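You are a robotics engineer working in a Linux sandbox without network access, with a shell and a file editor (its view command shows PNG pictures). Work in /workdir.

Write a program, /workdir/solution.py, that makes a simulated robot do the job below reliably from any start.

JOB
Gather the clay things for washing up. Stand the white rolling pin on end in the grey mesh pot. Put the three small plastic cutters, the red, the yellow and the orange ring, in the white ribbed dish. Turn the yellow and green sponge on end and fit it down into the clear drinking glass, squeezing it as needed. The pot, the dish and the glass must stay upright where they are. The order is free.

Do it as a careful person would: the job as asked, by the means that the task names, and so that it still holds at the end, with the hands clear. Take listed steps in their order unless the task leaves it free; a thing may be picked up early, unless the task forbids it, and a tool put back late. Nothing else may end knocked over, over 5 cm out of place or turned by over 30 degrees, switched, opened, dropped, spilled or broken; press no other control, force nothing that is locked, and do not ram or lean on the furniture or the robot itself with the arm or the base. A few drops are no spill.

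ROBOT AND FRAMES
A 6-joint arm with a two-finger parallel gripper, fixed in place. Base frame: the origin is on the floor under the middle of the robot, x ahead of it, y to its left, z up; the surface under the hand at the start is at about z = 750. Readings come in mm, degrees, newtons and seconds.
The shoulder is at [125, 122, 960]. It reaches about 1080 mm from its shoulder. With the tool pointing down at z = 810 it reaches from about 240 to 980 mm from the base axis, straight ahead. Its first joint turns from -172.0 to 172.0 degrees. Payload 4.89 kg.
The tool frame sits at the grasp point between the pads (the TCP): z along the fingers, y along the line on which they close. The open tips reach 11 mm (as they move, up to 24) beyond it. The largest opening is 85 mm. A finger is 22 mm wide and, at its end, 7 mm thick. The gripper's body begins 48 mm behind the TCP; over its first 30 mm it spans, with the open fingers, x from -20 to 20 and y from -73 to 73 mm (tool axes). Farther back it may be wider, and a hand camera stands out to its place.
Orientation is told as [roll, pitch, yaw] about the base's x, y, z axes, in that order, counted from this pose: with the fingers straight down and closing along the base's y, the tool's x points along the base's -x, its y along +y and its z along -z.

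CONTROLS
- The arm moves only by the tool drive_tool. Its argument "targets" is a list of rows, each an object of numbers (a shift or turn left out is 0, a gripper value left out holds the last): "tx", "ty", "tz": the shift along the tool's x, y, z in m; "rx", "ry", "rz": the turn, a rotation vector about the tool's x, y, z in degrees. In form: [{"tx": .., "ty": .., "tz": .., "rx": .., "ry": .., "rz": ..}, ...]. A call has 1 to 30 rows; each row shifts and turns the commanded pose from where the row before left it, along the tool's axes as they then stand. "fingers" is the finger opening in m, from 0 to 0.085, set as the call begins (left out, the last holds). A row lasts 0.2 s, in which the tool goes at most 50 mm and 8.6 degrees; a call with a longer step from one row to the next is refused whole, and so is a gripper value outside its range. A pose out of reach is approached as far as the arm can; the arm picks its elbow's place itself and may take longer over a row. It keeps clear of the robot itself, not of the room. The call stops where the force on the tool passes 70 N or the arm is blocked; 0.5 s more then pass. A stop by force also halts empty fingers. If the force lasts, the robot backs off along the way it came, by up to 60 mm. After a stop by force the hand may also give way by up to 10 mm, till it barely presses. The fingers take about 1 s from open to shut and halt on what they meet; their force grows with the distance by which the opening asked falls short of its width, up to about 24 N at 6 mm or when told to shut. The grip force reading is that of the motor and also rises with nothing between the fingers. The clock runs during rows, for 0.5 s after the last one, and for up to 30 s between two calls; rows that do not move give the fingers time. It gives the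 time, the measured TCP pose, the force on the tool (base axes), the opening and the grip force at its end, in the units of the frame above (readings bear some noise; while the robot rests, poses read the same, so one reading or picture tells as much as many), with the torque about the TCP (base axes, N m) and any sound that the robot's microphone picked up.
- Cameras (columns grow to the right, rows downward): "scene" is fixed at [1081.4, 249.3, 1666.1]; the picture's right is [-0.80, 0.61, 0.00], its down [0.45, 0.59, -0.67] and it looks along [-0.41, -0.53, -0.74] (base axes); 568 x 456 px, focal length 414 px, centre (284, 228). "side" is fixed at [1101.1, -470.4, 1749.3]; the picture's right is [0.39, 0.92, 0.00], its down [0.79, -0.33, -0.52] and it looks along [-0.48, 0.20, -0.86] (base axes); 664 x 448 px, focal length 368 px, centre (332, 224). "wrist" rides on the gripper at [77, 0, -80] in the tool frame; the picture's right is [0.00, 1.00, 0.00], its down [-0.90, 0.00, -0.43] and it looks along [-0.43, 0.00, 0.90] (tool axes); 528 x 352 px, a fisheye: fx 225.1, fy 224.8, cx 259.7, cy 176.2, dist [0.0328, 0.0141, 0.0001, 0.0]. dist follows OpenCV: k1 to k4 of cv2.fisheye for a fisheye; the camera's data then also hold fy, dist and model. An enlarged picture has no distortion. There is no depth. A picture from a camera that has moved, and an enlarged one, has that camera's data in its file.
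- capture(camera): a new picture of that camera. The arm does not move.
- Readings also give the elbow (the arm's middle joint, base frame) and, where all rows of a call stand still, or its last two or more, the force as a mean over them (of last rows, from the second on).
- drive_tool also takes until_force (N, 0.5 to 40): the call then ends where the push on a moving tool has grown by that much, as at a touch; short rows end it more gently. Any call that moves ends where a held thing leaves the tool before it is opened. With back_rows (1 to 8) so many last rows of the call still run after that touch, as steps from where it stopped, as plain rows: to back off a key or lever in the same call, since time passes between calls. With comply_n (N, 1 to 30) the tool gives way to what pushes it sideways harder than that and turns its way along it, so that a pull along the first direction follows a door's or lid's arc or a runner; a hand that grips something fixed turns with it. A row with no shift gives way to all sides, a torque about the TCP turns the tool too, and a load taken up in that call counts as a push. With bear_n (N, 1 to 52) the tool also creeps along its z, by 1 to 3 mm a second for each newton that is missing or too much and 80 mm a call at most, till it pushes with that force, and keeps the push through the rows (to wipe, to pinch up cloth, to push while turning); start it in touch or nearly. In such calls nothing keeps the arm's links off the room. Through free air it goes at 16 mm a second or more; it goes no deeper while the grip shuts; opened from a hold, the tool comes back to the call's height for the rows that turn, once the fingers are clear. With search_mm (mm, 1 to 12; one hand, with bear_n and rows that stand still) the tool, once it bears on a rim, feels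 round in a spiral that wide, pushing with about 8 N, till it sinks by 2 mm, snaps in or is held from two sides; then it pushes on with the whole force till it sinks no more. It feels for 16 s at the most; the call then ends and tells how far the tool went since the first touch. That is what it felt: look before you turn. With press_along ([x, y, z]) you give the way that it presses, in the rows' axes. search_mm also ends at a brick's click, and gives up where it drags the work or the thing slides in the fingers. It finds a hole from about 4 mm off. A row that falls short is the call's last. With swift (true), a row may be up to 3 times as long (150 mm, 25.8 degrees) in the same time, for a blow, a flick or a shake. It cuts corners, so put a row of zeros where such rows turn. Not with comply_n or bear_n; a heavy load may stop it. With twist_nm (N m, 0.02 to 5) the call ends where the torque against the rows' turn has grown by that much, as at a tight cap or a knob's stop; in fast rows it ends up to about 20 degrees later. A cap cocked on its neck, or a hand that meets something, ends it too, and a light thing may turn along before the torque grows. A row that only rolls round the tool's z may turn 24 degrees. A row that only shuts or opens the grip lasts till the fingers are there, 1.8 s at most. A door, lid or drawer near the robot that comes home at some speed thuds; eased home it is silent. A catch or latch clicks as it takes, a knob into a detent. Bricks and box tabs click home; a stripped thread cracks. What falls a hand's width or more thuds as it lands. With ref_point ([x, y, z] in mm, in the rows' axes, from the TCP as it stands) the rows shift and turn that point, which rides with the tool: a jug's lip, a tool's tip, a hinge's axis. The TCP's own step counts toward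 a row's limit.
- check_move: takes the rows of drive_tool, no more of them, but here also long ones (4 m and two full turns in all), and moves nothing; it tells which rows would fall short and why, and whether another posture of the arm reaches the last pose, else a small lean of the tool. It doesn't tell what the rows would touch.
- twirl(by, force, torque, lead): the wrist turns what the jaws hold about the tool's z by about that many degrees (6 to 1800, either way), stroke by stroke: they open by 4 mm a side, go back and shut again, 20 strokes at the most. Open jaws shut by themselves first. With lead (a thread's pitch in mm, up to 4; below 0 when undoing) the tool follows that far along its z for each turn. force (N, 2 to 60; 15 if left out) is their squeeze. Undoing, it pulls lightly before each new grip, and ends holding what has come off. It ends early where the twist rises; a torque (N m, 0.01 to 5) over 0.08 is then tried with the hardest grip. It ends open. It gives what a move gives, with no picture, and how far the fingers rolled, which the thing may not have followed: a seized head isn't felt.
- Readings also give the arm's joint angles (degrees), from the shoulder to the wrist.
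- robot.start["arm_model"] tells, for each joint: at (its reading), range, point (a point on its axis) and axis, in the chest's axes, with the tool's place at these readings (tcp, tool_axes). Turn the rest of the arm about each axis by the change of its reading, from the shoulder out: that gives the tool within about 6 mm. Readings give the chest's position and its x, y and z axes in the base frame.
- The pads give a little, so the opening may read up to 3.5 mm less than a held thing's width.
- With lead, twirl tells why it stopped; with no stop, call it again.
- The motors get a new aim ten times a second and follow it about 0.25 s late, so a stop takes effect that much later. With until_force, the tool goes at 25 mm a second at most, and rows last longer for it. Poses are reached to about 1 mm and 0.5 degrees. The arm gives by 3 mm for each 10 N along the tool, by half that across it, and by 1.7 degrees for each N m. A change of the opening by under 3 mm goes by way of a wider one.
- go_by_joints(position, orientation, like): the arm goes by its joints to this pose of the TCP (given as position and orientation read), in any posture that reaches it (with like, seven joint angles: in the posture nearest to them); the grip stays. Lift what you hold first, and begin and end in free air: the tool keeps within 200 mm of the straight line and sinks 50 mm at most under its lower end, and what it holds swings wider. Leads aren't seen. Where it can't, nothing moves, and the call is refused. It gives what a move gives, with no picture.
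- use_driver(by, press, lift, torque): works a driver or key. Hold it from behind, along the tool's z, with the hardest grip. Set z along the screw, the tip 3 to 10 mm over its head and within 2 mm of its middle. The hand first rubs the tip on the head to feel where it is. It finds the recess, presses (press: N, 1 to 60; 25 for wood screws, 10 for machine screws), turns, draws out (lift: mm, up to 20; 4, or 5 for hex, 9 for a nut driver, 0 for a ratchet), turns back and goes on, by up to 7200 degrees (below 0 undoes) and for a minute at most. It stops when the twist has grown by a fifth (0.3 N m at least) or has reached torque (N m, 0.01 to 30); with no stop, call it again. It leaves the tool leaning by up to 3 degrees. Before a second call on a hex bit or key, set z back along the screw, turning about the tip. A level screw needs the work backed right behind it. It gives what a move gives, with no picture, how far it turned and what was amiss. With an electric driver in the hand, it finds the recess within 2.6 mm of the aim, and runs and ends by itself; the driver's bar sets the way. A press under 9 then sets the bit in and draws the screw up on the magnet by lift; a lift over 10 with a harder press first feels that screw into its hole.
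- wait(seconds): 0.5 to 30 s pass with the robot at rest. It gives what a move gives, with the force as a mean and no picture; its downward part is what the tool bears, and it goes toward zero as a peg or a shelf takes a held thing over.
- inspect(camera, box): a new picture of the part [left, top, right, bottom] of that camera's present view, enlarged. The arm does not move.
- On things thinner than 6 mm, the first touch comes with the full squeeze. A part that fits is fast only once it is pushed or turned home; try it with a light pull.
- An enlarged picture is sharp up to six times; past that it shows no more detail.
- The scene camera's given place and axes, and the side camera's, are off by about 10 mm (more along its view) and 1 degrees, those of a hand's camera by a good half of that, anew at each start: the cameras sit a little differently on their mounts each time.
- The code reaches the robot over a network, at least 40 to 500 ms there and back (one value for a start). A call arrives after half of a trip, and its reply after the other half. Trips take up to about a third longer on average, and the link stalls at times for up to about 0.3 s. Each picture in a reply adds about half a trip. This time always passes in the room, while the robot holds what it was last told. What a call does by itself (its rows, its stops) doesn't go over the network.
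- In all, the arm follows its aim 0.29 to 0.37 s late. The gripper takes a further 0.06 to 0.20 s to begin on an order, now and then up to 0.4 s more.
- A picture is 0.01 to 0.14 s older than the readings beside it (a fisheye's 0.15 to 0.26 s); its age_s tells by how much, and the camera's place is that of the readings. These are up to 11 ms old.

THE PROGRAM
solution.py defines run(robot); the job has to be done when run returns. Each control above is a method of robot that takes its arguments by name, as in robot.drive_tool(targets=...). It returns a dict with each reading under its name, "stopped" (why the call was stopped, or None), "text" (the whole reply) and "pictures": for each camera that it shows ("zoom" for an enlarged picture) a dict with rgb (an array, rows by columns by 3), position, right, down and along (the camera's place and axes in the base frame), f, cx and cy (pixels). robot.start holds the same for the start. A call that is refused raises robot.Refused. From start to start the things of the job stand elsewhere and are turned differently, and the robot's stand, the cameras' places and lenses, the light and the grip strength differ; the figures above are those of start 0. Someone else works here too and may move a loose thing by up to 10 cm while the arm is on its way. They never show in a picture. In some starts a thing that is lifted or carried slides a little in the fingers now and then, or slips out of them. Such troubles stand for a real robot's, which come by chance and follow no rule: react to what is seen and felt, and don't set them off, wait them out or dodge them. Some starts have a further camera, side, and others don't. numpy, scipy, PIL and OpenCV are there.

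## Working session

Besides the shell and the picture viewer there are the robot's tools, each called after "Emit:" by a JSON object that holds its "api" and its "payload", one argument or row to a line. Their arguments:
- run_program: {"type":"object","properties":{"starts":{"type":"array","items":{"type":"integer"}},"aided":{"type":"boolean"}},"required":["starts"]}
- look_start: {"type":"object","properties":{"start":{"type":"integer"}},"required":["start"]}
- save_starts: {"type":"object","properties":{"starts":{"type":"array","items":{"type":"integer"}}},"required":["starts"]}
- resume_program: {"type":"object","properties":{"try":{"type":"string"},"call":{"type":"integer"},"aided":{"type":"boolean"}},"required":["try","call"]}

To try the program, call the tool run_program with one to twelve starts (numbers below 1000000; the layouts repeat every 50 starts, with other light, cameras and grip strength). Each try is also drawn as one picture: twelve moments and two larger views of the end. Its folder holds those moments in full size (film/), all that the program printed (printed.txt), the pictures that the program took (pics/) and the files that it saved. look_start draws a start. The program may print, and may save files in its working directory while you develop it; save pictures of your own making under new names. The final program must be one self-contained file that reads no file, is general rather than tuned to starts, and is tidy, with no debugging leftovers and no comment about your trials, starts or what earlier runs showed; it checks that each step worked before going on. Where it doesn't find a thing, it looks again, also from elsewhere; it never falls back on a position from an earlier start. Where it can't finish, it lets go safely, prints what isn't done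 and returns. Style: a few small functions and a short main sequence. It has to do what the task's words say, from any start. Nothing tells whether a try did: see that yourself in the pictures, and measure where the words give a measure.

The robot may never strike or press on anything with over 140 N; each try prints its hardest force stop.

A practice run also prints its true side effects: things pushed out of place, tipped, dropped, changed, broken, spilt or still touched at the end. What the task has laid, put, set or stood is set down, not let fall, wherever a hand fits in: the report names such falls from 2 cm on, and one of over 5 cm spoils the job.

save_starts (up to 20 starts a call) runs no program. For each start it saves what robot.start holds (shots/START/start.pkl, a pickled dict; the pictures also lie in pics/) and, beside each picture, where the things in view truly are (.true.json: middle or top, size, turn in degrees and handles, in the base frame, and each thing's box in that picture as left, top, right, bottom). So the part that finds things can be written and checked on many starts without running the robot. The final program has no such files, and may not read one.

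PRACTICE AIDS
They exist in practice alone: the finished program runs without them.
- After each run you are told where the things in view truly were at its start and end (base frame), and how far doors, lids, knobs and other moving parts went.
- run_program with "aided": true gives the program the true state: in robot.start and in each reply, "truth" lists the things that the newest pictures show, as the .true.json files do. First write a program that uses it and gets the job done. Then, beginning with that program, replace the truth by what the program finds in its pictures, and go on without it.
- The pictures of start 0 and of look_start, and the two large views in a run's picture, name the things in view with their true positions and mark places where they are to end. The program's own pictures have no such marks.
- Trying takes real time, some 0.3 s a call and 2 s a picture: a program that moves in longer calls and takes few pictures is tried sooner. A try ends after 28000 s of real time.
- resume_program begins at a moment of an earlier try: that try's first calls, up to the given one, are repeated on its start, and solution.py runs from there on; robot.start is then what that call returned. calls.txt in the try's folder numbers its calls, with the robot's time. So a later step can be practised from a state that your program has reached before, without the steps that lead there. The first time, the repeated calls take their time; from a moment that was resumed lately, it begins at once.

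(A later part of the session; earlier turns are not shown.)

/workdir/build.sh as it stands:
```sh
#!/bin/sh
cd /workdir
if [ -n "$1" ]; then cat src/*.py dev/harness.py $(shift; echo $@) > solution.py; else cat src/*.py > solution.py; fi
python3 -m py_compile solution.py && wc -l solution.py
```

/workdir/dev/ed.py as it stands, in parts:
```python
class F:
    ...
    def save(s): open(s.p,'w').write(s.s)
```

Emit:
{"api": "run_program", "payload": {
  "starts": [40,41,42,43,44,45,46,47,48,49]
}}

```text
start 40: the program ran to its end; ended at 507 s after 179 calls; force stops 0; side effects: findings jar was pushed out of place; picture: runs/032_start40/film.png
truly, at the start (base frame, mm): rolling pin middle [619.0, -459.0, 764.0], turned 41.0 degrees; tool pot middle [480.0, -460.0, 799.0], turned -90.0 degrees; sorting dish middle [1029.0, -227.0, 773.0], turned -64.0 degrees; orange ring cutter middle [442.0, -316.0, 755.0], turned 86.0 degrees; sponge middle [1050.0, 247.0, 766.0]; rinse glass middle [1059.0, -24.0, 796.0], turned 91.0 degrees; daisy charm middle [471.0, -179.0, 758.0], turned -90.0 degrees; two-flower charm middle [482.0, -164.0, 758.0], turned -150.0 degrees; daisy charm middle [464.0, -162.0, 758.0], turned -90.0 degrees; two-flower charm middle [490.0, -148.0, 758.0], turned -60.0 degrees; daisy charm middle [472.0, -145.0, 758.0], turned -90.0 degrees; baking tile middle [514.0, -161.0, 753.0], turned -90.0 degrees; black clay patty middle [496.0, -307.0, 753.0]; daisy charm middle [455.0, -144.0, 758.0], turned -90.0 degrees; two-flower charm middle [501.0, -131.0, 758.0], turned -100.0 degrees; daisy charm middle [484.0, -130.0, 758.0], turned -90.0 degrees
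truly, at the end (base frame, mm): rolling pin middle [493.0, -462.0, 866.0], turned 63.0 degrees; tool pot middle [480.0, -460.0, 799.0], turned -90.0 degrees; red dot cutter middle [1044.0, -237.0, 764.0], turned -25.0 degrees; sorting dish middle [1029.0, -227.0, 773.0], turned -64.0 degrees; yellow dot cutter middle [1016.0, -226.0, 765.0], turned -179.0 degrees; orange ring cutter middle [1055.0, -215.0, 763.0], turned 152.0 degrees; sponge middle [1059.0, -24.0, 810.0]; rinse glass middle [1059.0, -24.0, 796.0], turned 91.0 degrees; ochre clay lump middle [621.0, -139.0, 758.0]; crumpled violet clay lump middle [664.0, -148.0, 758.0]; oblong lilac clay lump middle [680.0, -173.0, 756.0]; plain black clay disc middle [556.0, -116.0, 758.0]; plain black clay disc middle [527.0, -128.0, 758.0]; wrapped purple clay block middle [692.0, -261.0, 760.0], turned -86.0 degrees; pink clay lump middle [683.0, -132.0, 759.0]; plain black clay disc middle [570.0, -102.0, 758.0]
truly, parts that move: clay scale tare button slides from 0 (shut) to 2 (open) mm: -0 at the start, -0 to -0 on the way, -0 at the end; dial turns from 0 (shut) to 355 (open) degrees: 0 at the start, 0 to 0 on the way, 0 at the end; UV lamp start key slides from 0 (shut) to 2 (open) mm: -0 at the start, -0 to -0 on the way, -0 at the end; UV lamp drawer slides from 0 (shut) to 85 (open) mm: 0 at the start, 0 to 0 on the way, 0 at the end; pliers handle turns from 0 (shut) to 14 (open) degrees: -0 at the start, -0 to -0 on the way, -0 at the end; desk lamp switch slides from 0 (shut) to 2 (open) mm: -0 at the start, -0 to -0 on the way, -0 at the end
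trouble: there is no room to shift the sponge
trouble: there is no room to shift the sponge
trouble: there is no room to shift the sponge

start 41: the program ran to its end; ended at 367 s after 136 calls; force stops 0; side effects: none; picture: runs/032_start41/film.png
truly, at the start (base frame, mm): rolling pin middle [519.0, -459.0, 764.0], turned 41.0 degrees; tool pot middle [380.0, -460.0, 799.0], turned -90.0 degrees; red dot cutter middle [524.0, -293.0, 756.0], turned -90.0 degrees; sorting dish middle [882.0, -269.0, 773.0], turned -82.0 degrees; yellow dot cutter middle [531.0, -316.0, 756.0], turned -105.0 degrees; orange ring cutter middle [460.0, -306.0, 755.0], turned 179.0 degrees; sponge middle [840.0, 90.0, 766.0]; rinse glass middle [883.0, -50.0, 796.0], turned -15.0 degrees; large white clay block middle [527.0, -32.0, 762.0]; small clear tub middle [571.0, -45.0, 758.0], turned -125.0 degrees; tan clay lump middle [557.0, -76.0, 757.0]; small white clay block middle [511.0, -53.0, 756.0]; black clay bar middle [626.0, -60.0, 758.0]; purple clay slab middle [526.0, -88.0, 755.0]; clear bead tray middle [526.0, 61.0, 753.0], turned -90.0 degrees; pink clay lump middle [583.0, -132.0, 759.0]
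truly, at the end (base frame, mm): rolling pin middle [380.0, -460.0, 866.0], turned -177.0 degrees; tool pot middle [380.0, -460.0, 799.0], turned -90.0 degrees; red dot cutter middle [890.0, -285.0, 764.0], turned -60.0 degrees; sorting dish middle [882.0, -269.0, 773.0], turned -81.0 degrees; yellow dot cutter middle [874.0, -256.0, 764.0], turned -146.0 degrees; orange ring cutter middle [896.0, -268.0, 763.0], turned -84.0 degrees; sponge middle [883.0, -50.0, 809.0]; rinse glass middle [883.0, -50.0, 796.0], turned -15.0 degrees; dark purple clay offcut middle [586.0, -253.0, 775.0]; resin jar lid middle [715.0, -300.0, 801.0], turned -98.0 degrees; oblong lilac clay lump middle [580.0, -172.0, 756.0]; wrapped purple clay block middle [592.0, -261.0, 760.0], turned -86.0 degrees; crumpled violet clay lump middle [564.0, -148.0, 758.0]; pink clay lump middle [583.0, -132.0, 759.0]; white baked pendant middle [667.0, -175.0, 752.0], turned -80.0 degrees; white baked pendant middle [674.0, -216.0, 752.0], turned -110.0 degrees
truly, parts that move: dial turns from 0 (shut) to 355 (open) degrees: 0 at the start, 0 to 0 on the way, 0 at the end; UV lamp start key slides from 0 (shut) to 2 (open) mm: -0 at the start, -0 to -0 on the way, -0 at the end; UV lamp drawer slides from 0 (shut) to 85 (open) mm: 0 at the start, 0 to 0 on the way, 0 at the end; pliers handle turns from 0 (shut) to 14 (open) degrees: -0 at the start, -0 to -0 on the way, -0 at the end

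start 42: the program ran to its end; ended at 374 s after 145 calls; force stops 0; side effects: none; picture: runs/032_start42/film.png
truly, at the start (base frame, mm): rolling pin middle [569.0, -509.0, 764.0], turned 41.0 degrees; tool pot middle [416.0, -557.0, 799.0], turned -175.0 degrees; red dot cutter middle [574.0, -343.0, 756.0], turned -90.0 degrees; sorting dish middle [934.0, -241.0, 773.0], turned -176.0 degrees; yellow dot cutter middle [581.0, -366.0, 756.0], turned -105.0 degrees; orange ring cutter middle [485.0, -346.0, 755.0], turned 79.0 degrees; sponge middle [1008.0, 46.0, 766.0]; rinse glass middle [870.0, -90.0, 796.0], turned -81.0 degrees; plain black clay disc middle [520.0, -184.0, 758.0]; plain black clay disc middle [492.0, -180.0, 758.0]; plain black clay disc middle [520.0, -167.0, 758.0]; plain black clay disc middle [506.0, -166.0, 758.0]; ochre clay lump middle [571.0, -189.0, 758.0]; plain black clay disc middle [477.0, -178.0, 758.0]; plain black clay disc middle [493.0, -164.0, 758.0]; plain black clay disc middle [520.0, -152.0, 758.0]
truly, at the end (base frame, mm): rolling pin middle [417.0, -556.0, 866.0], turned 59.0 degrees; tool pot middle [416.0, -557.0, 799.0], turned -175.0 degrees; red dot cutter middle [943.0, -256.0, 764.0], turned -60.0 degrees; sorting dish middle [934.0, -241.0, 773.0], turned -176.0 degrees; yellow dot cutter middle [923.0, -235.0, 764.0], turned -116.0 degrees; orange ring cutter middle [950.0, -231.0, 763.0], turned 76.0 degrees; sponge middle [870.0, -90.0, 809.0]; rinse glass middle [870.0, -90.0, 796.0], turned -81.0 degrees; crumpled violet clay lump middle [614.0, -198.0, 758.0]; dark purple clay offcut middle [636.0, -303.0, 775.0]; pink clay lump middle [633.0, -182.0, 759.0];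 ochre clay lump middle [571.0, -189.0, 758.0]; oblong lilac clay lump middle [630.0, -222.0, 756.0]; white clay strip middle [587.0, -213.0, 752.0]; white clay offcut middle [590.0, -241.0, 754.0]; tan clay lump middle [607.0, -126.0, 757.0]
truly, parts that move: clay scale tare button slides from 0 (shut) to 2 (open) mm: -0 at the start, -0 to -0 on the way, -0 at the end; dial turns from 0 (shut) to 355 (open) degrees: 0 at the start, 0 to 0 on the way, 0 at the end; UV lamp start key slides from 0 (shut) to 2 (open) mm: -0 at the start, -0 to -0 on the way, -0 at the end; UV lamp drawer slides from 0 (shut) to 85 (open) mm: 0 at the start, 0 to 0 on the way, 0 at the end; pliers handle turns from 0 (shut) to 14 (open) degrees: -0 at the start, -0 to -0 on the way, -0 at the end

start 43: the program ran to its end; ended at 368 s after 138 calls; force stops 0; side effects: none; picture: runs/032_start43/film.png
truly, at the start (base frame, mm): rolling pin middle [619.0, -409.0, 764.0], turned 41.0 degrees; tool pot middle [480.0, -410.0, 799.0], turned -90.0 degrees; red dot cutter middle [624.0, -243.0, 756.0], turned -90.0 degrees; sorting dish middle [1022.0, 5.0, 773.0], turned -90.0 degrees; yellow dot cutter middle [631.0, -266.0, 756.0], turned -105.0 degrees; orange ring cutter middle [574.0, -232.0, 755.0], turned -38.0 degrees; sponge middle [821.0, 178.0, 766.0]; rinse glass middle [1082.0, 128.0, 796.0], turned 108.0 degrees; black clay patty middle [496.0, -257.0, 753.0]; oval steel scraper middle [495.0, -301.0, 752.0], turned 8.0 degrees; daisy charm middle [471.0, -129.0, 758.0], turned -90.0 degrees; two-flower charm middle [482.0, -114.0, 758.0], turned -150.0 degrees; daisy charm middle [464.0, -112.0, 758.0], turned -90.0 degrees; two-flower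 charm middle [490.0, -98.0, 758.0], turned -60.0 degrees; daisy charm middle [472.0, -95.0, 758.0], turned -90.0 degrees; daisy charm middle [455.0, -94.0, 758.0], turned -90.0 degrees
truly, at the end (base frame, mm): rolling pin middle [478.0, -411.0, 866.0], turned 99.0 degrees; tool pot middle [480.0, -410.0, 799.0], turned -90.0 degrees; red dot cutter middle [1047.0, 5.0, 764.0], turned -177.0 degrees; sorting dish middle [1022.0, 5.0, 773.0], turned -90.0 degrees; yellow dot cutter middle [1010.0, 5.0, 764.0], turned -88.0 degrees; orange ring cutter middle [1029.0, 7.0, 763.0], turned 84.0 degrees; sponge middle [1082.0, 128.0, 810.0]; rinse glass middle [1082.0, 128.0, 796.0], turned 108.0 degrees; dark purple clay offcut middle [686.0, -203.0, 775.0]; wrapped purple clay block middle [692.0, -211.0, 760.0], turned -86.0 degrees; ochre clay lump middle [621.0, -89.0, 758.0]; oblong lilac clay lump middle [680.0, -123.0, 756.0]; crumpled violet clay lump middle [664.0, -98.0, 758.0]; black clay patty middle [496.0, -257.0, 753.0]; plain black clay disc middle [542.0, -80.0, 758.0]; resin jar lid middle [815.0, -250.0, 801.0], turned -98.0 degrees
truly, parts that move: UV lamp start key slides from 0 (shut) to 2 (open) mm: -0 at the start, -0 to -0 on the way, -0 at the end; UV lamp drawer slides from 0 (shut) to 85 (open) mm: 0 at the start, 0 to 0 on the way, 0 at the end; pliers handle turns from 0 (shut) to 14 (open) degrees: -0 at the start, -0 to -0 on the way, -0 at the end

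start 44: the program ran to its end; ended at 432 s after 164 calls; force stops 0; side effects: none; picture: runs/032_start44/film.png
truly, at the start (base frame, mm): rolling pin middle [569.0, -459.0, 764.0], turned 41.0 degrees; tool pot middle [430.0, -460.0, 799.0], turned -90.0 degrees; sorting dish middle [937.0, -257.0, 773.0], turned -3.0 degrees; yellow dot cutter middle [581.0, -316.0, 756.0], turned -105.0 degrees; orange ring cutter middle [382.0, -375.0, 755.0], turned -93.0 degrees; sponge middle [1082.0, 128.0, 766.0]; rinse glass middle [844.0, -46.0, 796.0], turned 10.0 degrees; dark purple clay offcut middle [636.0, -253.0, 775.0]; black clay patty middle [446.0, -307.0, 753.0]; oval steel scraper middle [445.0, -351.0, 752.0], turned 8.0 degrees; wrapped purple clay block middle [642.0, -261.0, 760.0], turned -86.0 degrees; resin jar lid middle [765.0, -300.0, 801.0], turned -98.0 degrees; resin brush middle [695.0, -370.0, 755.0], turned 88.0 degrees; ball stylus middle [570.0, -503.0, 755.0], turned 41.0 degrees; needle tool middle [606.0, -505.0, 754.0], turned 25.0 degrees; oblong lilac clay lump middle [630.0, -173.0, 756.0]
truly, at the end (base frame, mm): rolling pin middle [431.0, -459.0, 866.0], turned 153.0 degrees; tool pot middle [430.0, -460.0, 799.0], turned -90.0 degrees; red dot cutter middle [945.0, -271.0, 764.0], turned -60.0 degrees; sorting dish middle [937.0, -257.0, 773.0], turned -3.0 degrees; yellow dot cutter middle [926.0, -250.0, 764.0], turned -116.0 degrees; orange ring cutter middle [952.0, -249.0, 763.0], turned -12.0 degrees; sponge middle [844.0, -46.0, 809.0]; rinse glass middle [844.0, -46.0, 796.0], turned 10.0 degrees; dark purple clay offcut middle [636.0, -253.0, 775.0]; crumpled violet clay lump middle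 [614.0, -148.0, 758.0]; oblong lilac clay lump middle [630.0, -173.0, 756.0]; ochre clay lump middle [571.0, -139.0, 758.0]; wrapped purple clay block middle [642.0, -261.0, 760.0], turned -86.0 degrees; pink clay lump middle [633.0, -132.0, 759.0]; resin jar lid middle [765.0, -300.0, 801.0], turned -98.0 degrees; plain black clay disc middle [534.0, -134.0, 758.0]
truly, parts that move: dial turns from 0 (shut) to 355 (open) degrees: 0 at the start, 0 to 0 on the way, 0 at the end; UV lamp start key slides from 0 (shut) to 2 (open) mm: -0 at the start, -0 to -0 on the way, -0 at the end; UV lamp drawer slides from 0 (shut) to 85 (open) mm: 0 at the start, 0 to 0 on the way, 0 at the end; pliers handle turns from 0 (shut) to 14 (open) degrees: -0 at the start, -0 to -0 on the way, -0 at the end
trouble: there is no room to shift the sponge
trouble: there is no room to shift the sponge
trouble: there is no room to shift the sponge

start 45: the program ran to its end; ended at 383 s after 157 calls; force stops 0; side effects: none; picture: runs/032_start45/film.png
truly, at the start (base frame, mm): rolling pin middle [569.0, -409.0, 764.0], turned 41.0 degrees; tool pot middle [430.0, -410.0, 799.0], turned -90.0 degrees; red dot cutter middle [574.0, -243.0, 756.0], turned -90.0 degrees; sorting dish middle [933.0, -258.0, 773.0], turned 179.0 degrees; yellow dot cutter middle [581.0, -266.0, 756.0], turned -105.0 degrees; orange ring cutter middle [529.0, -236.0, 755.0], turned -73.0 degrees; sponge middle [926.0, 151.0, 766.0]; rinse glass middle [847.0, -72.0, 796.0], turned 129.0 degrees; large white clay block middle [577.0, 18.0, 762.0]; large white clay bead middle [580.0, 84.0, 753.0], turned -90.0 degrees; small clear tub middle [621.0, 5.0, 758.0], turned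 -125.0 degrees; cream clay bead middle [567.0, 81.0, 753.0], turned -10.0 degrees; pink clay bead middle [568.0, 95.0, 753.0], turned 30.0 degrees; cream clay bead middle [559.0, 69.0, 753.0], turned -120.0 degrees; clear bead tray middle [576.0, 111.0, 753.0], turned -90.0 degrees; pink clay bead middle [554.0, 91.0, 753.0], turned -80.0 degrees
truly, at the end (base frame, mm): rolling pin middle [432.0, -411.0, 866.0], turned -149.0 degrees; tool pot middle [430.0, -410.0, 799.0], turned -90.0 degrees; red dot cutter middle [942.0, -275.0, 764.0], turned -60.0 degrees; sorting dish middle [933.0, -258.0, 773.0], turned 179.0 degrees; yellow dot cutter middle [922.0, -252.0, 764.0], turned -116.0 degrees; orange ring cutter middle [946.0, -252.0, 763.0], turned -78.0 degrees; sponge middle [847.0, -73.0, 809.0]; rinse glass middle [847.0, -72.0, 796.0], turned 129.0 degrees; dark purple clay offcut middle [636.0, -203.0, 775.0]; resin jar lid middle [765.0, -250.0, 801.0], turned -98.0 degrees; wrapped purple clay block middle [642.0, -211.0, 760.0], turned -86.0 degrees; oblong lilac clay lump middle [630.0, -123.0, 756.0]; crumpled violet clay lump middle [614.0, -98.0, 758.0]; white clay strip middle [587.0, -113.0, 752.0]; ochre clay lump middle [571.0, -89.0, 758.0]; pink clay lump middle [633.0, -82.0, 759.0]
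truly, parts that move: dial turns from 0 (shut) to 355 (open) degrees: 0 at the start, 0 to 0 on the way, 0 at the end; UV lamp start key slides from 0 (shut) to 2 (open) mm: -0 at the start, -0 to -0 on the way, -0 at the end; UV lamp drawer slides from 0 (shut) to 85 (open) mm: 0 at the start, 0 to 0 on the way, 0 at the end; pliers handle turns from 0 (shut) to 14 (open) degrees: -0 at the start, -0 to -0 on the way, -0 at the end

start 46: the program ran to its end; ended at 404 s after 144 calls; force stops 0; side effects: none; picture: runs/032_start46/film.png
truly, at the start (base frame, mm): rolling pin middle [569.0, -409.0, 764.0], turned 41.0 degrees; tool pot middle [430.0, -410.0, 799.0], turned -90.0 degrees; red dot cutter middle [574.0, -243.0, 756.0], turned -90.0 degrees; sorting dish middle [999.0, 25.0, 773.0], turned 104.0 degrees; yellow dot cutter middle [581.0, -266.0, 756.0], turned -105.0 degrees; orange ring cutter middle [533.0, -288.0, 755.0], turned -131.0 degrees; sponge middle [940.0, 162.0, 766.0]; rinse glass middle [747.0, 152.0, 796.0], turned 122.0 degrees; clay scale tare button middle [504.0, 330.0, 769.0], slid to -0.0 (shut 0.0, open 2.0); sheeter thickness dial middle [540.0, 554.0, 855.0], turned to 0.0 degrees (shut 0.0, open 100.0); clay scale middle [590.0, 385.0, 759.0], turned -90.0 degrees
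truly, at the end (base frame, mm): rolling pin middle [432.0, -410.0, 866.0], turned 154.0 degrees; tool pot middle [430.0, -410.0, 799.0], turned -90.0 degrees; red dot cutter middle [1018.0, 12.0, 764.0], turned -26.0 degrees; sorting dish middle [999.0, 25.0, 773.0], turned 104.0 degrees; yellow dot cutter middle [988.0, 26.0, 764.0], turned -88.0 degrees; orange ring cutter middle [1008.0, 43.0, 763.0], turned -156.0 degrees; sponge middle [747.0, 152.0, 809.0]; rinse glass middle [747.0, 152.0, 796.0], turned 122.0 degrees; dark purple clay offcut middle [636.0, -203.0, 775.0]; resin jar lid middle [765.0, -250.0, 801.0], turned -98.0 degrees; wrapped purple clay block middle [642.0, -211.0, 760.0], turned -86.0 degrees; oblong lilac clay lump middle [630.0, -122.0, 756.0]; crumpled violet clay lump middle [614.0, -98.0, 758.0]; ochre clay lump middle [571.0, -89.0, 758.0]; pink clay lump middle [633.0, -82.0, 759.0]; plain black clay disc middle [534.0, -84.0, 758.0]
truly, parts that move: clay scale tare button slides from 0 (shut) to 2 (open) mm: -0 at the start, -0 to -0 on the way, -0 at the end; sheeter thickness dial turns from 0 (shut) to 100 (open) degrees: 0 at the start, 0 to 0 on the way, 0 at the end; dial turns from 0 (shut) to 355 (open) degrees: 0 at the start, 0 to 0 on the way, 0 at the end; UV lamp start key slides from 0 (shut) to 2 (open) mm: -0 at the start, -0 to -0 on the way, -0 at the end; UV lamp drawer slides from 0 (shut) to 85 (open) mm: 0 at the start, 0 to 0 on the way, 0 at the end; pliers handle turns from 0 (shut) to 14 (open) degrees: -0 at the start, -0 to -0 on the way, -0 at the end

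start 47: the program ran to its end; ended at 348 s after 143 calls; force stops 0; side effects: none; picture: runs/032_start47/film.png
truly, at the start (base frame, mm): rolling pin middle [569.0, -509.0, 764.0], turned 41.0 degrees; tool pot middle [414.0, -536.0, 799.0], turned -91.0 degrees; red dot cutter middle [574.0, -343.0, 756.0], turned -90.0 degrees; sorting dish middle [964.0, -102.0, 773.0], turned -102.0 degrees; yellow dot cutter middle [580.0, -366.0, 756.0], turned -105.0 degrees; orange ring cutter middle [509.0, -368.0, 755.0], turned 73.0 degrees; sponge middle [1025.0, 26.0, 766.0]; rinse glass middle [942.0, -261.0, 796.0], turned 18.0 degrees; black clay patty middle [446.0, -357.0, 753.0]; oval steel scraper middle [445.0, -401.0, 752.0], turned 8.0 degrees
truly, at the end (base frame, mm): rolling pin middle [414.0, -536.0, 866.0], turned 168.0 degrees; tool pot middle [414.0, -536.0, 799.0], turned -91.0 degrees; red dot cutter middle [976.0, -109.0, 764.0], turned -30.0 degrees; sorting dish middle [964.0, -102.0, 773.0], turned -102.0 degrees; yellow dot cutter middle [950.0, -103.0, 764.0], turned -86.0 degrees; orange ring cutter middle [972.0, -86.0, 763.0], turned 96.0 degrees; sponge middle [942.0, -261.0, 809.0]; rinse glass middle [942.0, -261.0, 796.0], turned 18.0 degrees; crumpled violet clay lump middle [614.0, -198.0, 758.0]; dark purple clay offcut middle [636.0, -303.0, 775.0]; pink clay lump middle [633.0, -182.0, 759.0]; ochre clay lump middle [571.0, -189.0, 758.0]; oblong lilac clay lump middle [630.0, -223.0, 756.0]; plain black clay disc middle [534.0, -184.0, 758.0]; white clay offcut middle [590.0, -242.0, 754.0]; tan clay lump middle [607.0, -126.0, 757.0]
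truly, parts that move: dial turns from 0 (shut) to 355 (open) degrees: 0 at the start, 0 to 0 on the way, 0 at the end; UV lamp start key slides from 0 (shut) to 2 (open) mm: -0 at the start, -0 to -0 on the way, -0 at the end; UV lamp drawer slides from 0 (shut) to 85 (open) mm: 0 at the start, 0 to 0 on the way, 0 at the end; pliers handle turns from 0 (shut) to 14 (open) degrees: -0 at the start, -0 to -0 on the way, -0 at the end

start 48: the program ran to its end; ended at 373 s after 138 calls; force stops 0; side effects: none; picture: runs/032_start48/film.png
truly, at the start (base frame, mm): rolling pin middle [519.0, -459.0, 764.0], turned 41.0 degrees; tool pot middle [368.0, -511.0, 799.0], turned 85.0 degrees; red dot cutter middle [524.0, -293.0, 756.0], turned -90.0 degrees; sorting dish middle [897.0, -182.0, 773.0], turned -40.0 degrees; yellow dot cutter middle [531.0, -316.0, 756.0], turned -105.0 degrees; orange ring cutter middle [463.0, -330.0, 755.0], turned 90.0 degrees; sponge middle [1015.0, 82.0, 766.0]; rinse glass middle [785.0, -59.0, 796.0], turned 8.0 degrees; large white clay block middle [527.0, -32.0, 762.0]; tan clay lump middle [557.0, -76.0, 757.0]; small clear tub middle [571.0, -45.0, 758.0], turned -125.0 degrees; small white clay block middle [511.0, -53.0, 756.0]; black clay bar middle [626.0, -60.0, 758.0]; purple clay slab middle [526.0, -88.0, 755.0]; pink clay lump middle [583.0, -132.0, 759.0]; plain black clay disc middle [483.0, -103.0, 758.0]
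truly, at the end (base frame, mm): rolling pin middle [368.0, -509.0, 866.0], turned -14.0 degrees; tool pot middle [368.0, -511.0, 799.0], turned 85.0 degrees; red dot cutter middle [906.0, -196.0, 764.0], turned -60.0 degrees; sorting dish middle [897.0, -182.0, 773.0], turned -40.0 degrees; yellow dot cutter middle [888.0, -171.0, 764.0], turned -146.0 degrees; orange ring cutter middle [887.0, -197.0, 763.0], turned 72.0 degrees; sponge middle [785.0, -59.0, 809.0]; rinse glass middle [785.0, -59.0, 796.0], turned 8.0 degrees; dark purple clay offcut middle [586.0, -253.0, 775.0]; resin jar lid middle [715.0, -300.0, 801.0], turned -98.0 degrees; oblong lilac clay lump middle [580.0, -173.0, 756.0]; wrapped purple clay block middle [592.0, -261.0, 760.0], turned -86.0 degrees; crumpled violet clay lump middle [564.0, -148.0, 758.0]; pink clay lump middle [583.0, -132.0, 759.0]; white baked pendant middle [667.0, -175.0, 752.0], turned -80.0 degrees; white baked pendant middle [674.0, -216.0, 752.0], turned -110.0 degrees
truly, parts that move: dial turns from 0 (shut) to 355 (open) degrees: 0 at the start, 0 to 0 on the way, 0 at the end; UV lamp start key slides from 0 (shut) to 2 (open) mm: -0 at the start, -0 to -0 on the way, -0 at the end; UV lamp drawer slides from 0 (shut) to 85 (open) mm: 0 at the start, 0 to 0 on the way, 0 at the end; pliers handle turns from 0 (shut) to 14 (open) degrees: -0 at the start, -0 to -0 on the way, -0 at the end

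start 49: the program ran to its end; ended at 335 s after 138 calls; force stops 0; side effects: none; picture: runs/032_start49/film.png
truly, at the start (base frame, mm): rolling pin middle [569.0, -459.0, 764.0], turned 41.0 degrees; tool pot middle [407.0, -510.0, 799.0], turned 96.0 degrees; sorting dish middle [1011.0, -397.0, 773.0], turned 49.0 degrees; yellow dot cutter middle [581.0, -316.0, 756.0], turned -105.0 degrees; orange ring cutter middle [504.0, -321.0, 755.0], turned 74.0 degrees; sponge middle [1050.0, 79.0, 766.0]; rinse glass middle [878.0, -92.0, 796.0], turned -179.0 degrees; oval steel scraper middle [445.0, -351.0, 752.0], turned 8.0 degrees; black clay patty middle [446.0, -307.0, 753.0]; ball stylus middle [570.0, -503.0, 755.0], turned 41.0 degrees; needle tool middle [606.0, -505.0, 754.0], turned 25.0 degrees; chain-nose pliers middle [636.0, -540.0, 756.0], turned -90.0 degrees; pliers handle middle [634.0, -572.0, 756.0], turned to -0.0 degrees (shut 0.0, open 14.0); dark purple clay offcut middle [636.0, -253.0, 775.0]; daisy charm middle [421.0, -179.0, 758.0], turned -90.0 degrees; wrapped purple clay block middle [642.0, -261.0, 760.0], turned -86.0 degrees
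truly, at the end (base frame, mm): rolling pin middle [408.0, -510.0, 866.0], turned 95.0 degrees; tool pot middle [407.0, -510.0, 799.0], turned 96.0 degrees; red dot cutter middle [1026.0, -405.0, 764.0], turned 150.0 degrees; sorting dish middle [1011.0, -397.0, 773.0], turned 49.0 degrees; yellow dot cutter middle [994.0, -399.0, 765.0], turned -178.0 degrees; orange ring cutter middle [1033.0, -380.0, 763.0], turned -46.0 degrees; sponge middle [878.0, -93.0, 809.0]; rinse glass middle [878.0, -92.0, 796.0], turned -179.0 degrees; dark purple clay offcut middle [636.0, -253.0, 775.0]; oblong lilac clay lump middle [630.0, -173.0, 756.0]; crumpled violet clay lump middle [614.0, -148.0, 758.0]; wrapped purple clay block middle [642.0, -261.0, 760.0], turned -86.0 degrees; ochre clay lump middle [571.0, -139.0, 758.0]; pink clay lump middle [633.0, -132.0, 759.0]; resin jar lid middle [765.0, -300.0, 801.0], turned -98.0 degrees; plain black clay disc middle [534.0, -134.0, 758.0]
truly, parts that move: pliers handle turns from 0 (shut) to 14 (open) degrees: -0 at the start, -0 to -0 on the way, -0 at the end; dial turns from 0 (shut) to 355 (open) degrees: 0 at the start, 0 to 0 on the way, 0 at the end; UV lamp start key slides from 0 (shut) to 2 (open) mm: -0 at the start, -0 to -0 on the way, -0 at the end; UV lamp drawer slides from 0 (shut) to 85 (open) mm: 0 at the start, 0 to 0 on the way, 0 at the end
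```

```bash
cd /workdir
./build.sh dev
```

```text
1074 solution.py
```

View /workdir/runs/032_start40/film.png

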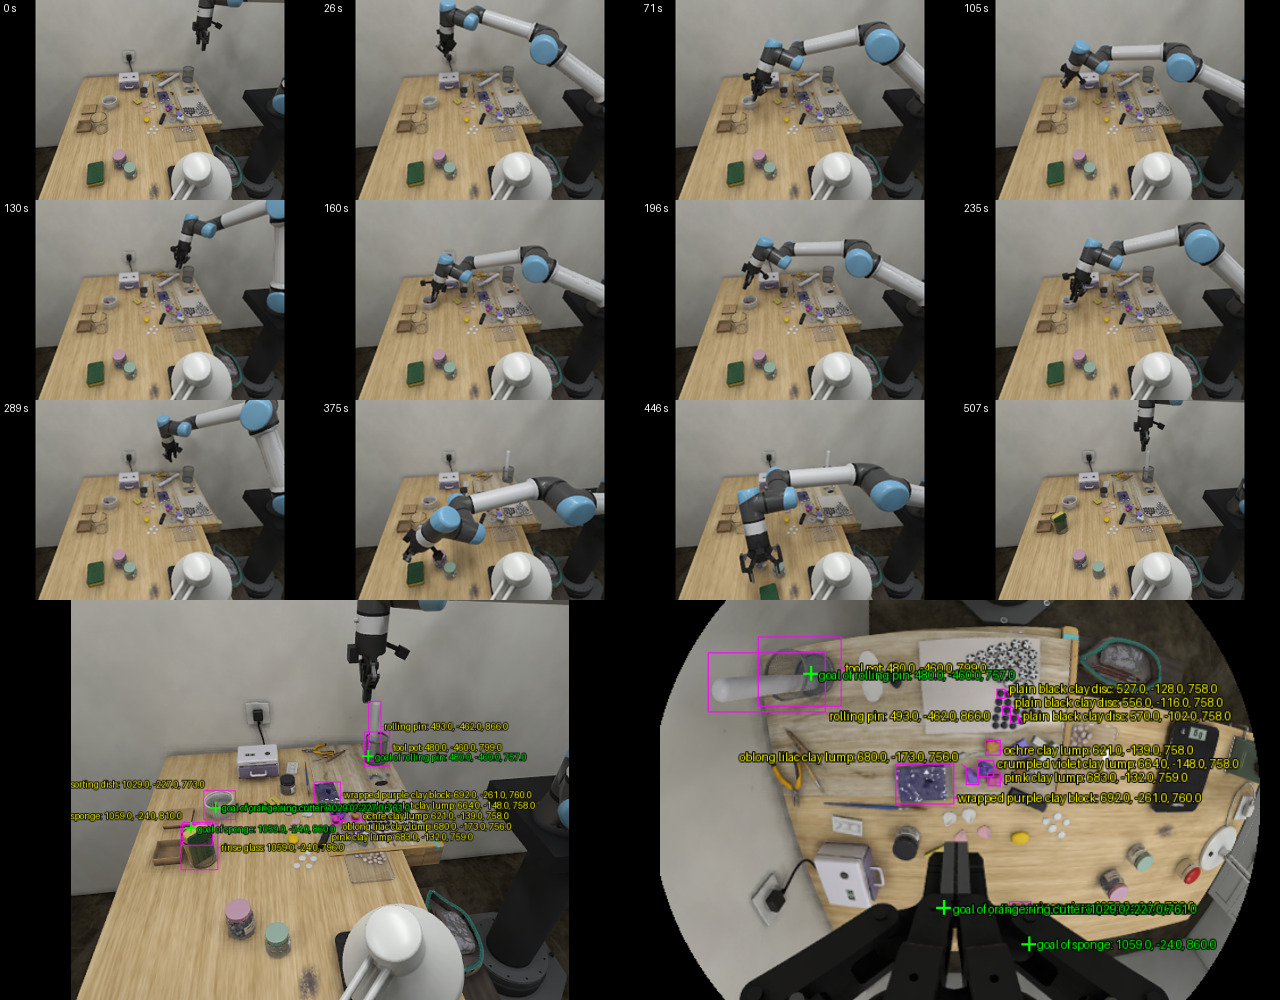

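Emit:
{"api": "run_program", "payload": {
  "starts": [40,44],
  "aided": true
}}

```text
start 40: the program ran to its end; ended at 424 s after 164 calls; force stops 0; side effects: none; picture: runs/033_start40/film.png
truly, at the start (base frame, mm): rolling pin middle [619.0, -459.0, 764.0], turned 41.0 degrees; tool pot middle [480.0, -460.0, 799.0], turned -90.0 degrees; sorting dish middle [1029.0, -227.0, 773.0], turned -64.0 degrees; orange ring cutter middle [442.0, -316.0, 755.0], turned 86.0 degrees; sponge middle [1050.0, 247.0, 766.0]; rinse glass middle [1059.0, -24.0, 796.0], turned 91.0 degrees; daisy charm middle [471.0, -179.0, 758.0], turned -90.0 degrees; two-flower charm middle [482.0, -164.0, 758.0], turned -150.0 degrees; daisy charm middle [464.0, -162.0, 758.0], turned -90.0 degrees; two-flower charm middle [490.0, -148.0, 758.0], turned -60.0 degrees; daisy charm middle [472.0, -145.0, 758.0], turned -90.0 degrees; baking tile middle [514.0, -161.0, 753.0], turned -90.0 degrees; black clay patty middle [496.0, -307.0, 753.0]; daisy charm middle [455.0, -144.0, 758.0], turned -90.0 degrees; two-flower charm middle [501.0, -131.0, 758.0], turned -100.0 degrees; daisy charm middle [484.0, -130.0, 758.0], turned -90.0 degrees
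truly, at the end (base frame, mm): rolling pin middle [480.0, -458.0, 866.0], turned 160.0 degrees; tool pot middle [480.0, -460.0, 799.0], turned -90.0 degrees; red dot cutter middle [1042.0, -236.0, 764.0], turned -30.0 degrees; sorting dish middle [1029.0, -227.0, 773.0], turned -64.0 degrees; yellow dot cutter middle [1017.0, -227.0, 765.0], turned -178.0 degrees; orange ring cutter middle [1051.0, -208.0, 763.0], turned 171.0 degrees; sponge middle [1059.0, -24.0, 810.0]; rinse glass middle [1059.0, -24.0, 796.0], turned 91.0 degrees; dark purple clay offcut middle [686.0, -253.0, 775.0]; ochre clay lump middle [621.0, -139.0, 758.0]; crumpled violet clay lump middle [664.0, -148.0, 758.0]; oblong lilac clay lump middle [680.0, -173.0, 756.0]; plain black clay disc middle [542.0, -130.0, 758.0]; plain black clay disc middle [527.0, -128.0, 758.0]; wrapped purple clay block middle [692.0, -261.0, 760.0], turned -86.0 degrees; pink clay lump middle [683.0, -132.0, 759.0]
truly, parts that move: clay scale tare button slides from 0 (shut) to 2 (open) mm: -0 at the start, -0 to -0 on the way, -0 at the end; dial turns from 0 (shut) to 355 (open) degrees: 0 at the start, 0 to 0 on the way, 0 at the end; UV lamp start key slides from 0 (shut) to 2 (open) mm: -0 at the start, -0 to -0 on the way, -0 at the end; UV lamp drawer slides from 0 (shut) to 85 (open) mm: 0 at the start, 0 to 0 on the way, 0 at the end; pliers handle turns from 0 (shut) to 14 (open) degrees: -0 at the start, -0 to -0 on the way, -0 at the end; desk lamp switch slides from 0 (shut) to 2 (open) mm: -0 at the start, -0 to -0 on the way, -0 at the end
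trouble: there is no room to shift the sponge
trouble: there is no room to shift the sponge

start 44: the program ran to its end; ended at 378 s after 147 calls; force stops 0; side effects: none; picture: runs/033_start44/film.png
truly, at the start (base frame, mm): rolling pin middle [569.0, -459.0, 764.0], turned 41.0 degrees; tool pot middle [430.0, -460.0, 799.0], turned -90.0 degrees; sorting dish middle [937.0, -257.0, 773.0], turned -3.0 degrees; yellow dot cutter middle [581.0, -316.0, 756.0], turned -105.0 degrees; orange ring cutter middle [382.0, -375.0, 755.0], turned -93.0 degrees; sponge middle [1082.0, 128.0, 766.0]; rinse glass middle [844.0, -46.0, 796.0], turned 10.0 degrees; dark purple clay offcut middle [636.0, -253.0, 775.0]; black clay patty middle [446.0, -307.0, 753.0]; oval steel scraper middle [445.0, -351.0, 752.0], turned 8.0 degrees; wrapped purple clay block middle [642.0, -261.0, 760.0], turned -86.0 degrees; resin jar lid middle [765.0, -300.0, 801.0], turned -98.0 degrees; resin brush middle [695.0, -370.0, 755.0], turned 88.0 degrees; ball stylus middle [570.0, -503.0, 755.0], turned 41.0 degrees; needle tool middle [606.0, -505.0, 754.0], turned 25.0 degrees; oblong lilac clay lump middle [630.0, -173.0, 756.0]
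truly, at the end (base frame, mm): rolling pin middle [429.0, -459.0, 866.0], turned 155.0 degrees; tool pot middle [430.0, -460.0, 799.0], turned -90.0 degrees; red dot cutter middle [945.0, -272.0, 764.0], turned -60.0 degrees; sorting dish middle [937.0, -257.0, 773.0], turned -3.0 degrees; yellow dot cutter middle [925.0, -250.0, 764.0], turned -116.0 degrees; orange ring cutter middle [953.0, -246.0, 763.0], turned 33.0 degrees; sponge middle [844.0, -46.0, 809.0]; rinse glass middle [844.0, -46.0, 796.0], turned 10.0 degrees; dark purple clay offcut middle [636.0, -253.0, 775.0]; oblong lilac clay lump middle [630.0, -173.0, 756.0]; crumpled violet clay lump middle [614.0, -148.0, 758.0]; wrapped purple clay block middle [642.0, -261.0, 760.0], turned -86.0 degrees; ochre clay lump middle [571.0, -139.0, 758.0]; pink clay lump middle [633.0, -132.0, 759.0]; resin jar lid middle [765.0, -300.0, 801.0], turned -98.0 degrees; plain black clay disc middle [520.0, -134.0, 758.0]
truly, parts that move: dial turns from 0 (shut) to 355 (open) degrees: 0 at the start, 0 to 0 on the way, 0 at the end; UV lamp start key slides from 0 (shut) to 2 (open) mm: -0 at the start, -0 to -0 on the way, -0 at the end; UV lamp drawer slides from 0 (shut) to 85 (open) mm: 0 at the start, 0 to 0 on the way, 0 at the end; pliers handle turns from 0 (shut) to 14 (open) degrees: -0 at the start, -0 to -0 on the way, -0 at the end; desk lamp switch slides from 0 (shut) to 2 (open) mm: -0 at the start, -0 to -0 on the way, -0 at the end
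```

```bash
cd /workdir && for s in 40 44; do awk '/spot sponge/{f=1} f{print} /line_up sponge/{if(f)exit}' runs/033_start$s/log.txt | grep "spot sponge\|plan_drag\|plan_grasp\|truth sponge\|until_force" | cut -c1-150 | uniq; echo; done; ls runs/032_start40/pics | grep wrist.png | tail -32 | cut -c1-3 | tr '\n' ' '; python3 - <<'EOF'
from PIL import Image, ImageDraw
import glob
fs=sorted(glob.glob('runs/032_start40/pics/*_wrist.png'))[-12:]
W,H=352,235
im=Image.new('RGB',(W*4,H*3))
for i,f in enumerate(fs):
    p=Image.open(f).convert('RGB').crop((40,0,488,300)).resize((W,H)); ImageDraw.Draw(p).text((4,4),f[-13:-10],fill=(255,0,0)); im.paste(p,(W*(i%4),H*(i//4)))
im.save('scratch/m40.png')
EOF
```

```text
  >> spot sponge = True Find(0.89 [1050.  247.  766.] y97 [90 60 32])
  >> plan_grasp sponge = None 
  >> plan_drag = None 
  >> spot sponge = True Find(0.90 [1050.5  246.   766. ] y97 [90 60 32])
  >> plan_grasp sponge = None 
  >> plan_drag = None 
  >> spot sponge = True Find(0.91 [1049.5  246.5  766. ] y97 [90 60 32])
  >> plan_grasp sponge = None 
  >> plan_drag = [-134.4  134.4    0. ] 
114 t283.5 cpu3.5 rows27 {'until_force': 6} [1049.5, 237.8, 800.9] [0, -30, 0] F [0.3, 0.0, 3.0] gap 0.2 26.3   
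115 t290.2 cpu0.0 rows30 {'until_force': 9} [942.1, 343.2, 801.9] [0, -30, 0] F [0.4, -0.3, 2.9] gap 0.2 25.4   
      truth sponge [945.0, 349.0, 766.0] None None 784.0
116 t292.4 cpu0.0 rows8 {'until_force': 9} [912.9, 371.6, 800.6] [0, -30, 0] F [0.8, -1.4, 3.4] gap 0.2 26.1   
      truth sponge [916.0, 377.0, 766.0] None None 785.0
  >> spot sponge = True Find(0.88 [913.1 378.9 766. ] y99 [90 60 32])
  >> plan_grasp sponge = [Pose([916.5 357.2 777.2] z[-0.09  0.57 -0.82] x[-0.13  0.81  0.57]) 76 Pose([11.6 -0.  30.8] z[-0.57 -0.    0.82] x[ 0.82 -0
124 t320.5 cpu3.6 rows12 {'until_force': 5} [915.8, 355.8, 807.8] [0, 35, -81] F [0.0, -0.1, 0.3] gap 75.9 0.1   

  >> spot sponge = True Find(0.88 [1083.  127.  766.] y81 [90 60 32])
  >> plan_grasp sponge = None 
  >> plan_drag = [-107.5  186.2    0. ] 
96 t227.0 cpu3.7 rows27 {'until_force': 6} [1081.7, 119.1, 800.6] [0, 40, 160] F [-0.2, 0.2, 2.6] gap 0.2 24.6   
97 t233.8 cpu0.0 rows30 {'until_force': 9} [1007.9, 243.2, 798.9] [0, 40, 160] F [0.2, -0.9, 3.0] gap 0.2 24.7   
      truth sponge [1011.0, 248.0, 766.0] None None 784.0
98 t237.4 cpu0.0 rows14 {'until_force': 9} [973.5, 302.9, 798.9] [0, 40, 160] F [0.2, -1.3, 3.4] gap 0.2 25.1   
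      truth sponge [976.0, 308.0, 766.0] None None 784.0
      truth sponge [974.0, 311.0, 766.0] None None 782.0
  >> spot sponge = True Find(0.90 [975.2 310.6 766. ] y81 [90 60 32])
  >> plan_grasp sponge = [Pose([971.8 288.8 777.2] z[ 0.09  0.57 -0.82] x[0.13 0.81 0.57]) 76 Pose([11.6  0.  30.8] z[-0.57  0.    0.82] x[ 0.82 -0.  
107 t274.0 cpu4.0 rows12 {'until_force': 5} [970.7, 290.0, 804.6] [0, 35, -99] F [-0.4, -0.1, 0.8] gap 76.1 0.0   

119 120 123 125 128 129 131 133 136 137 139 141 145 147 153 155 161 162 166 169 176 178 181 186 189 191 195 198 200 202 206 207 
```

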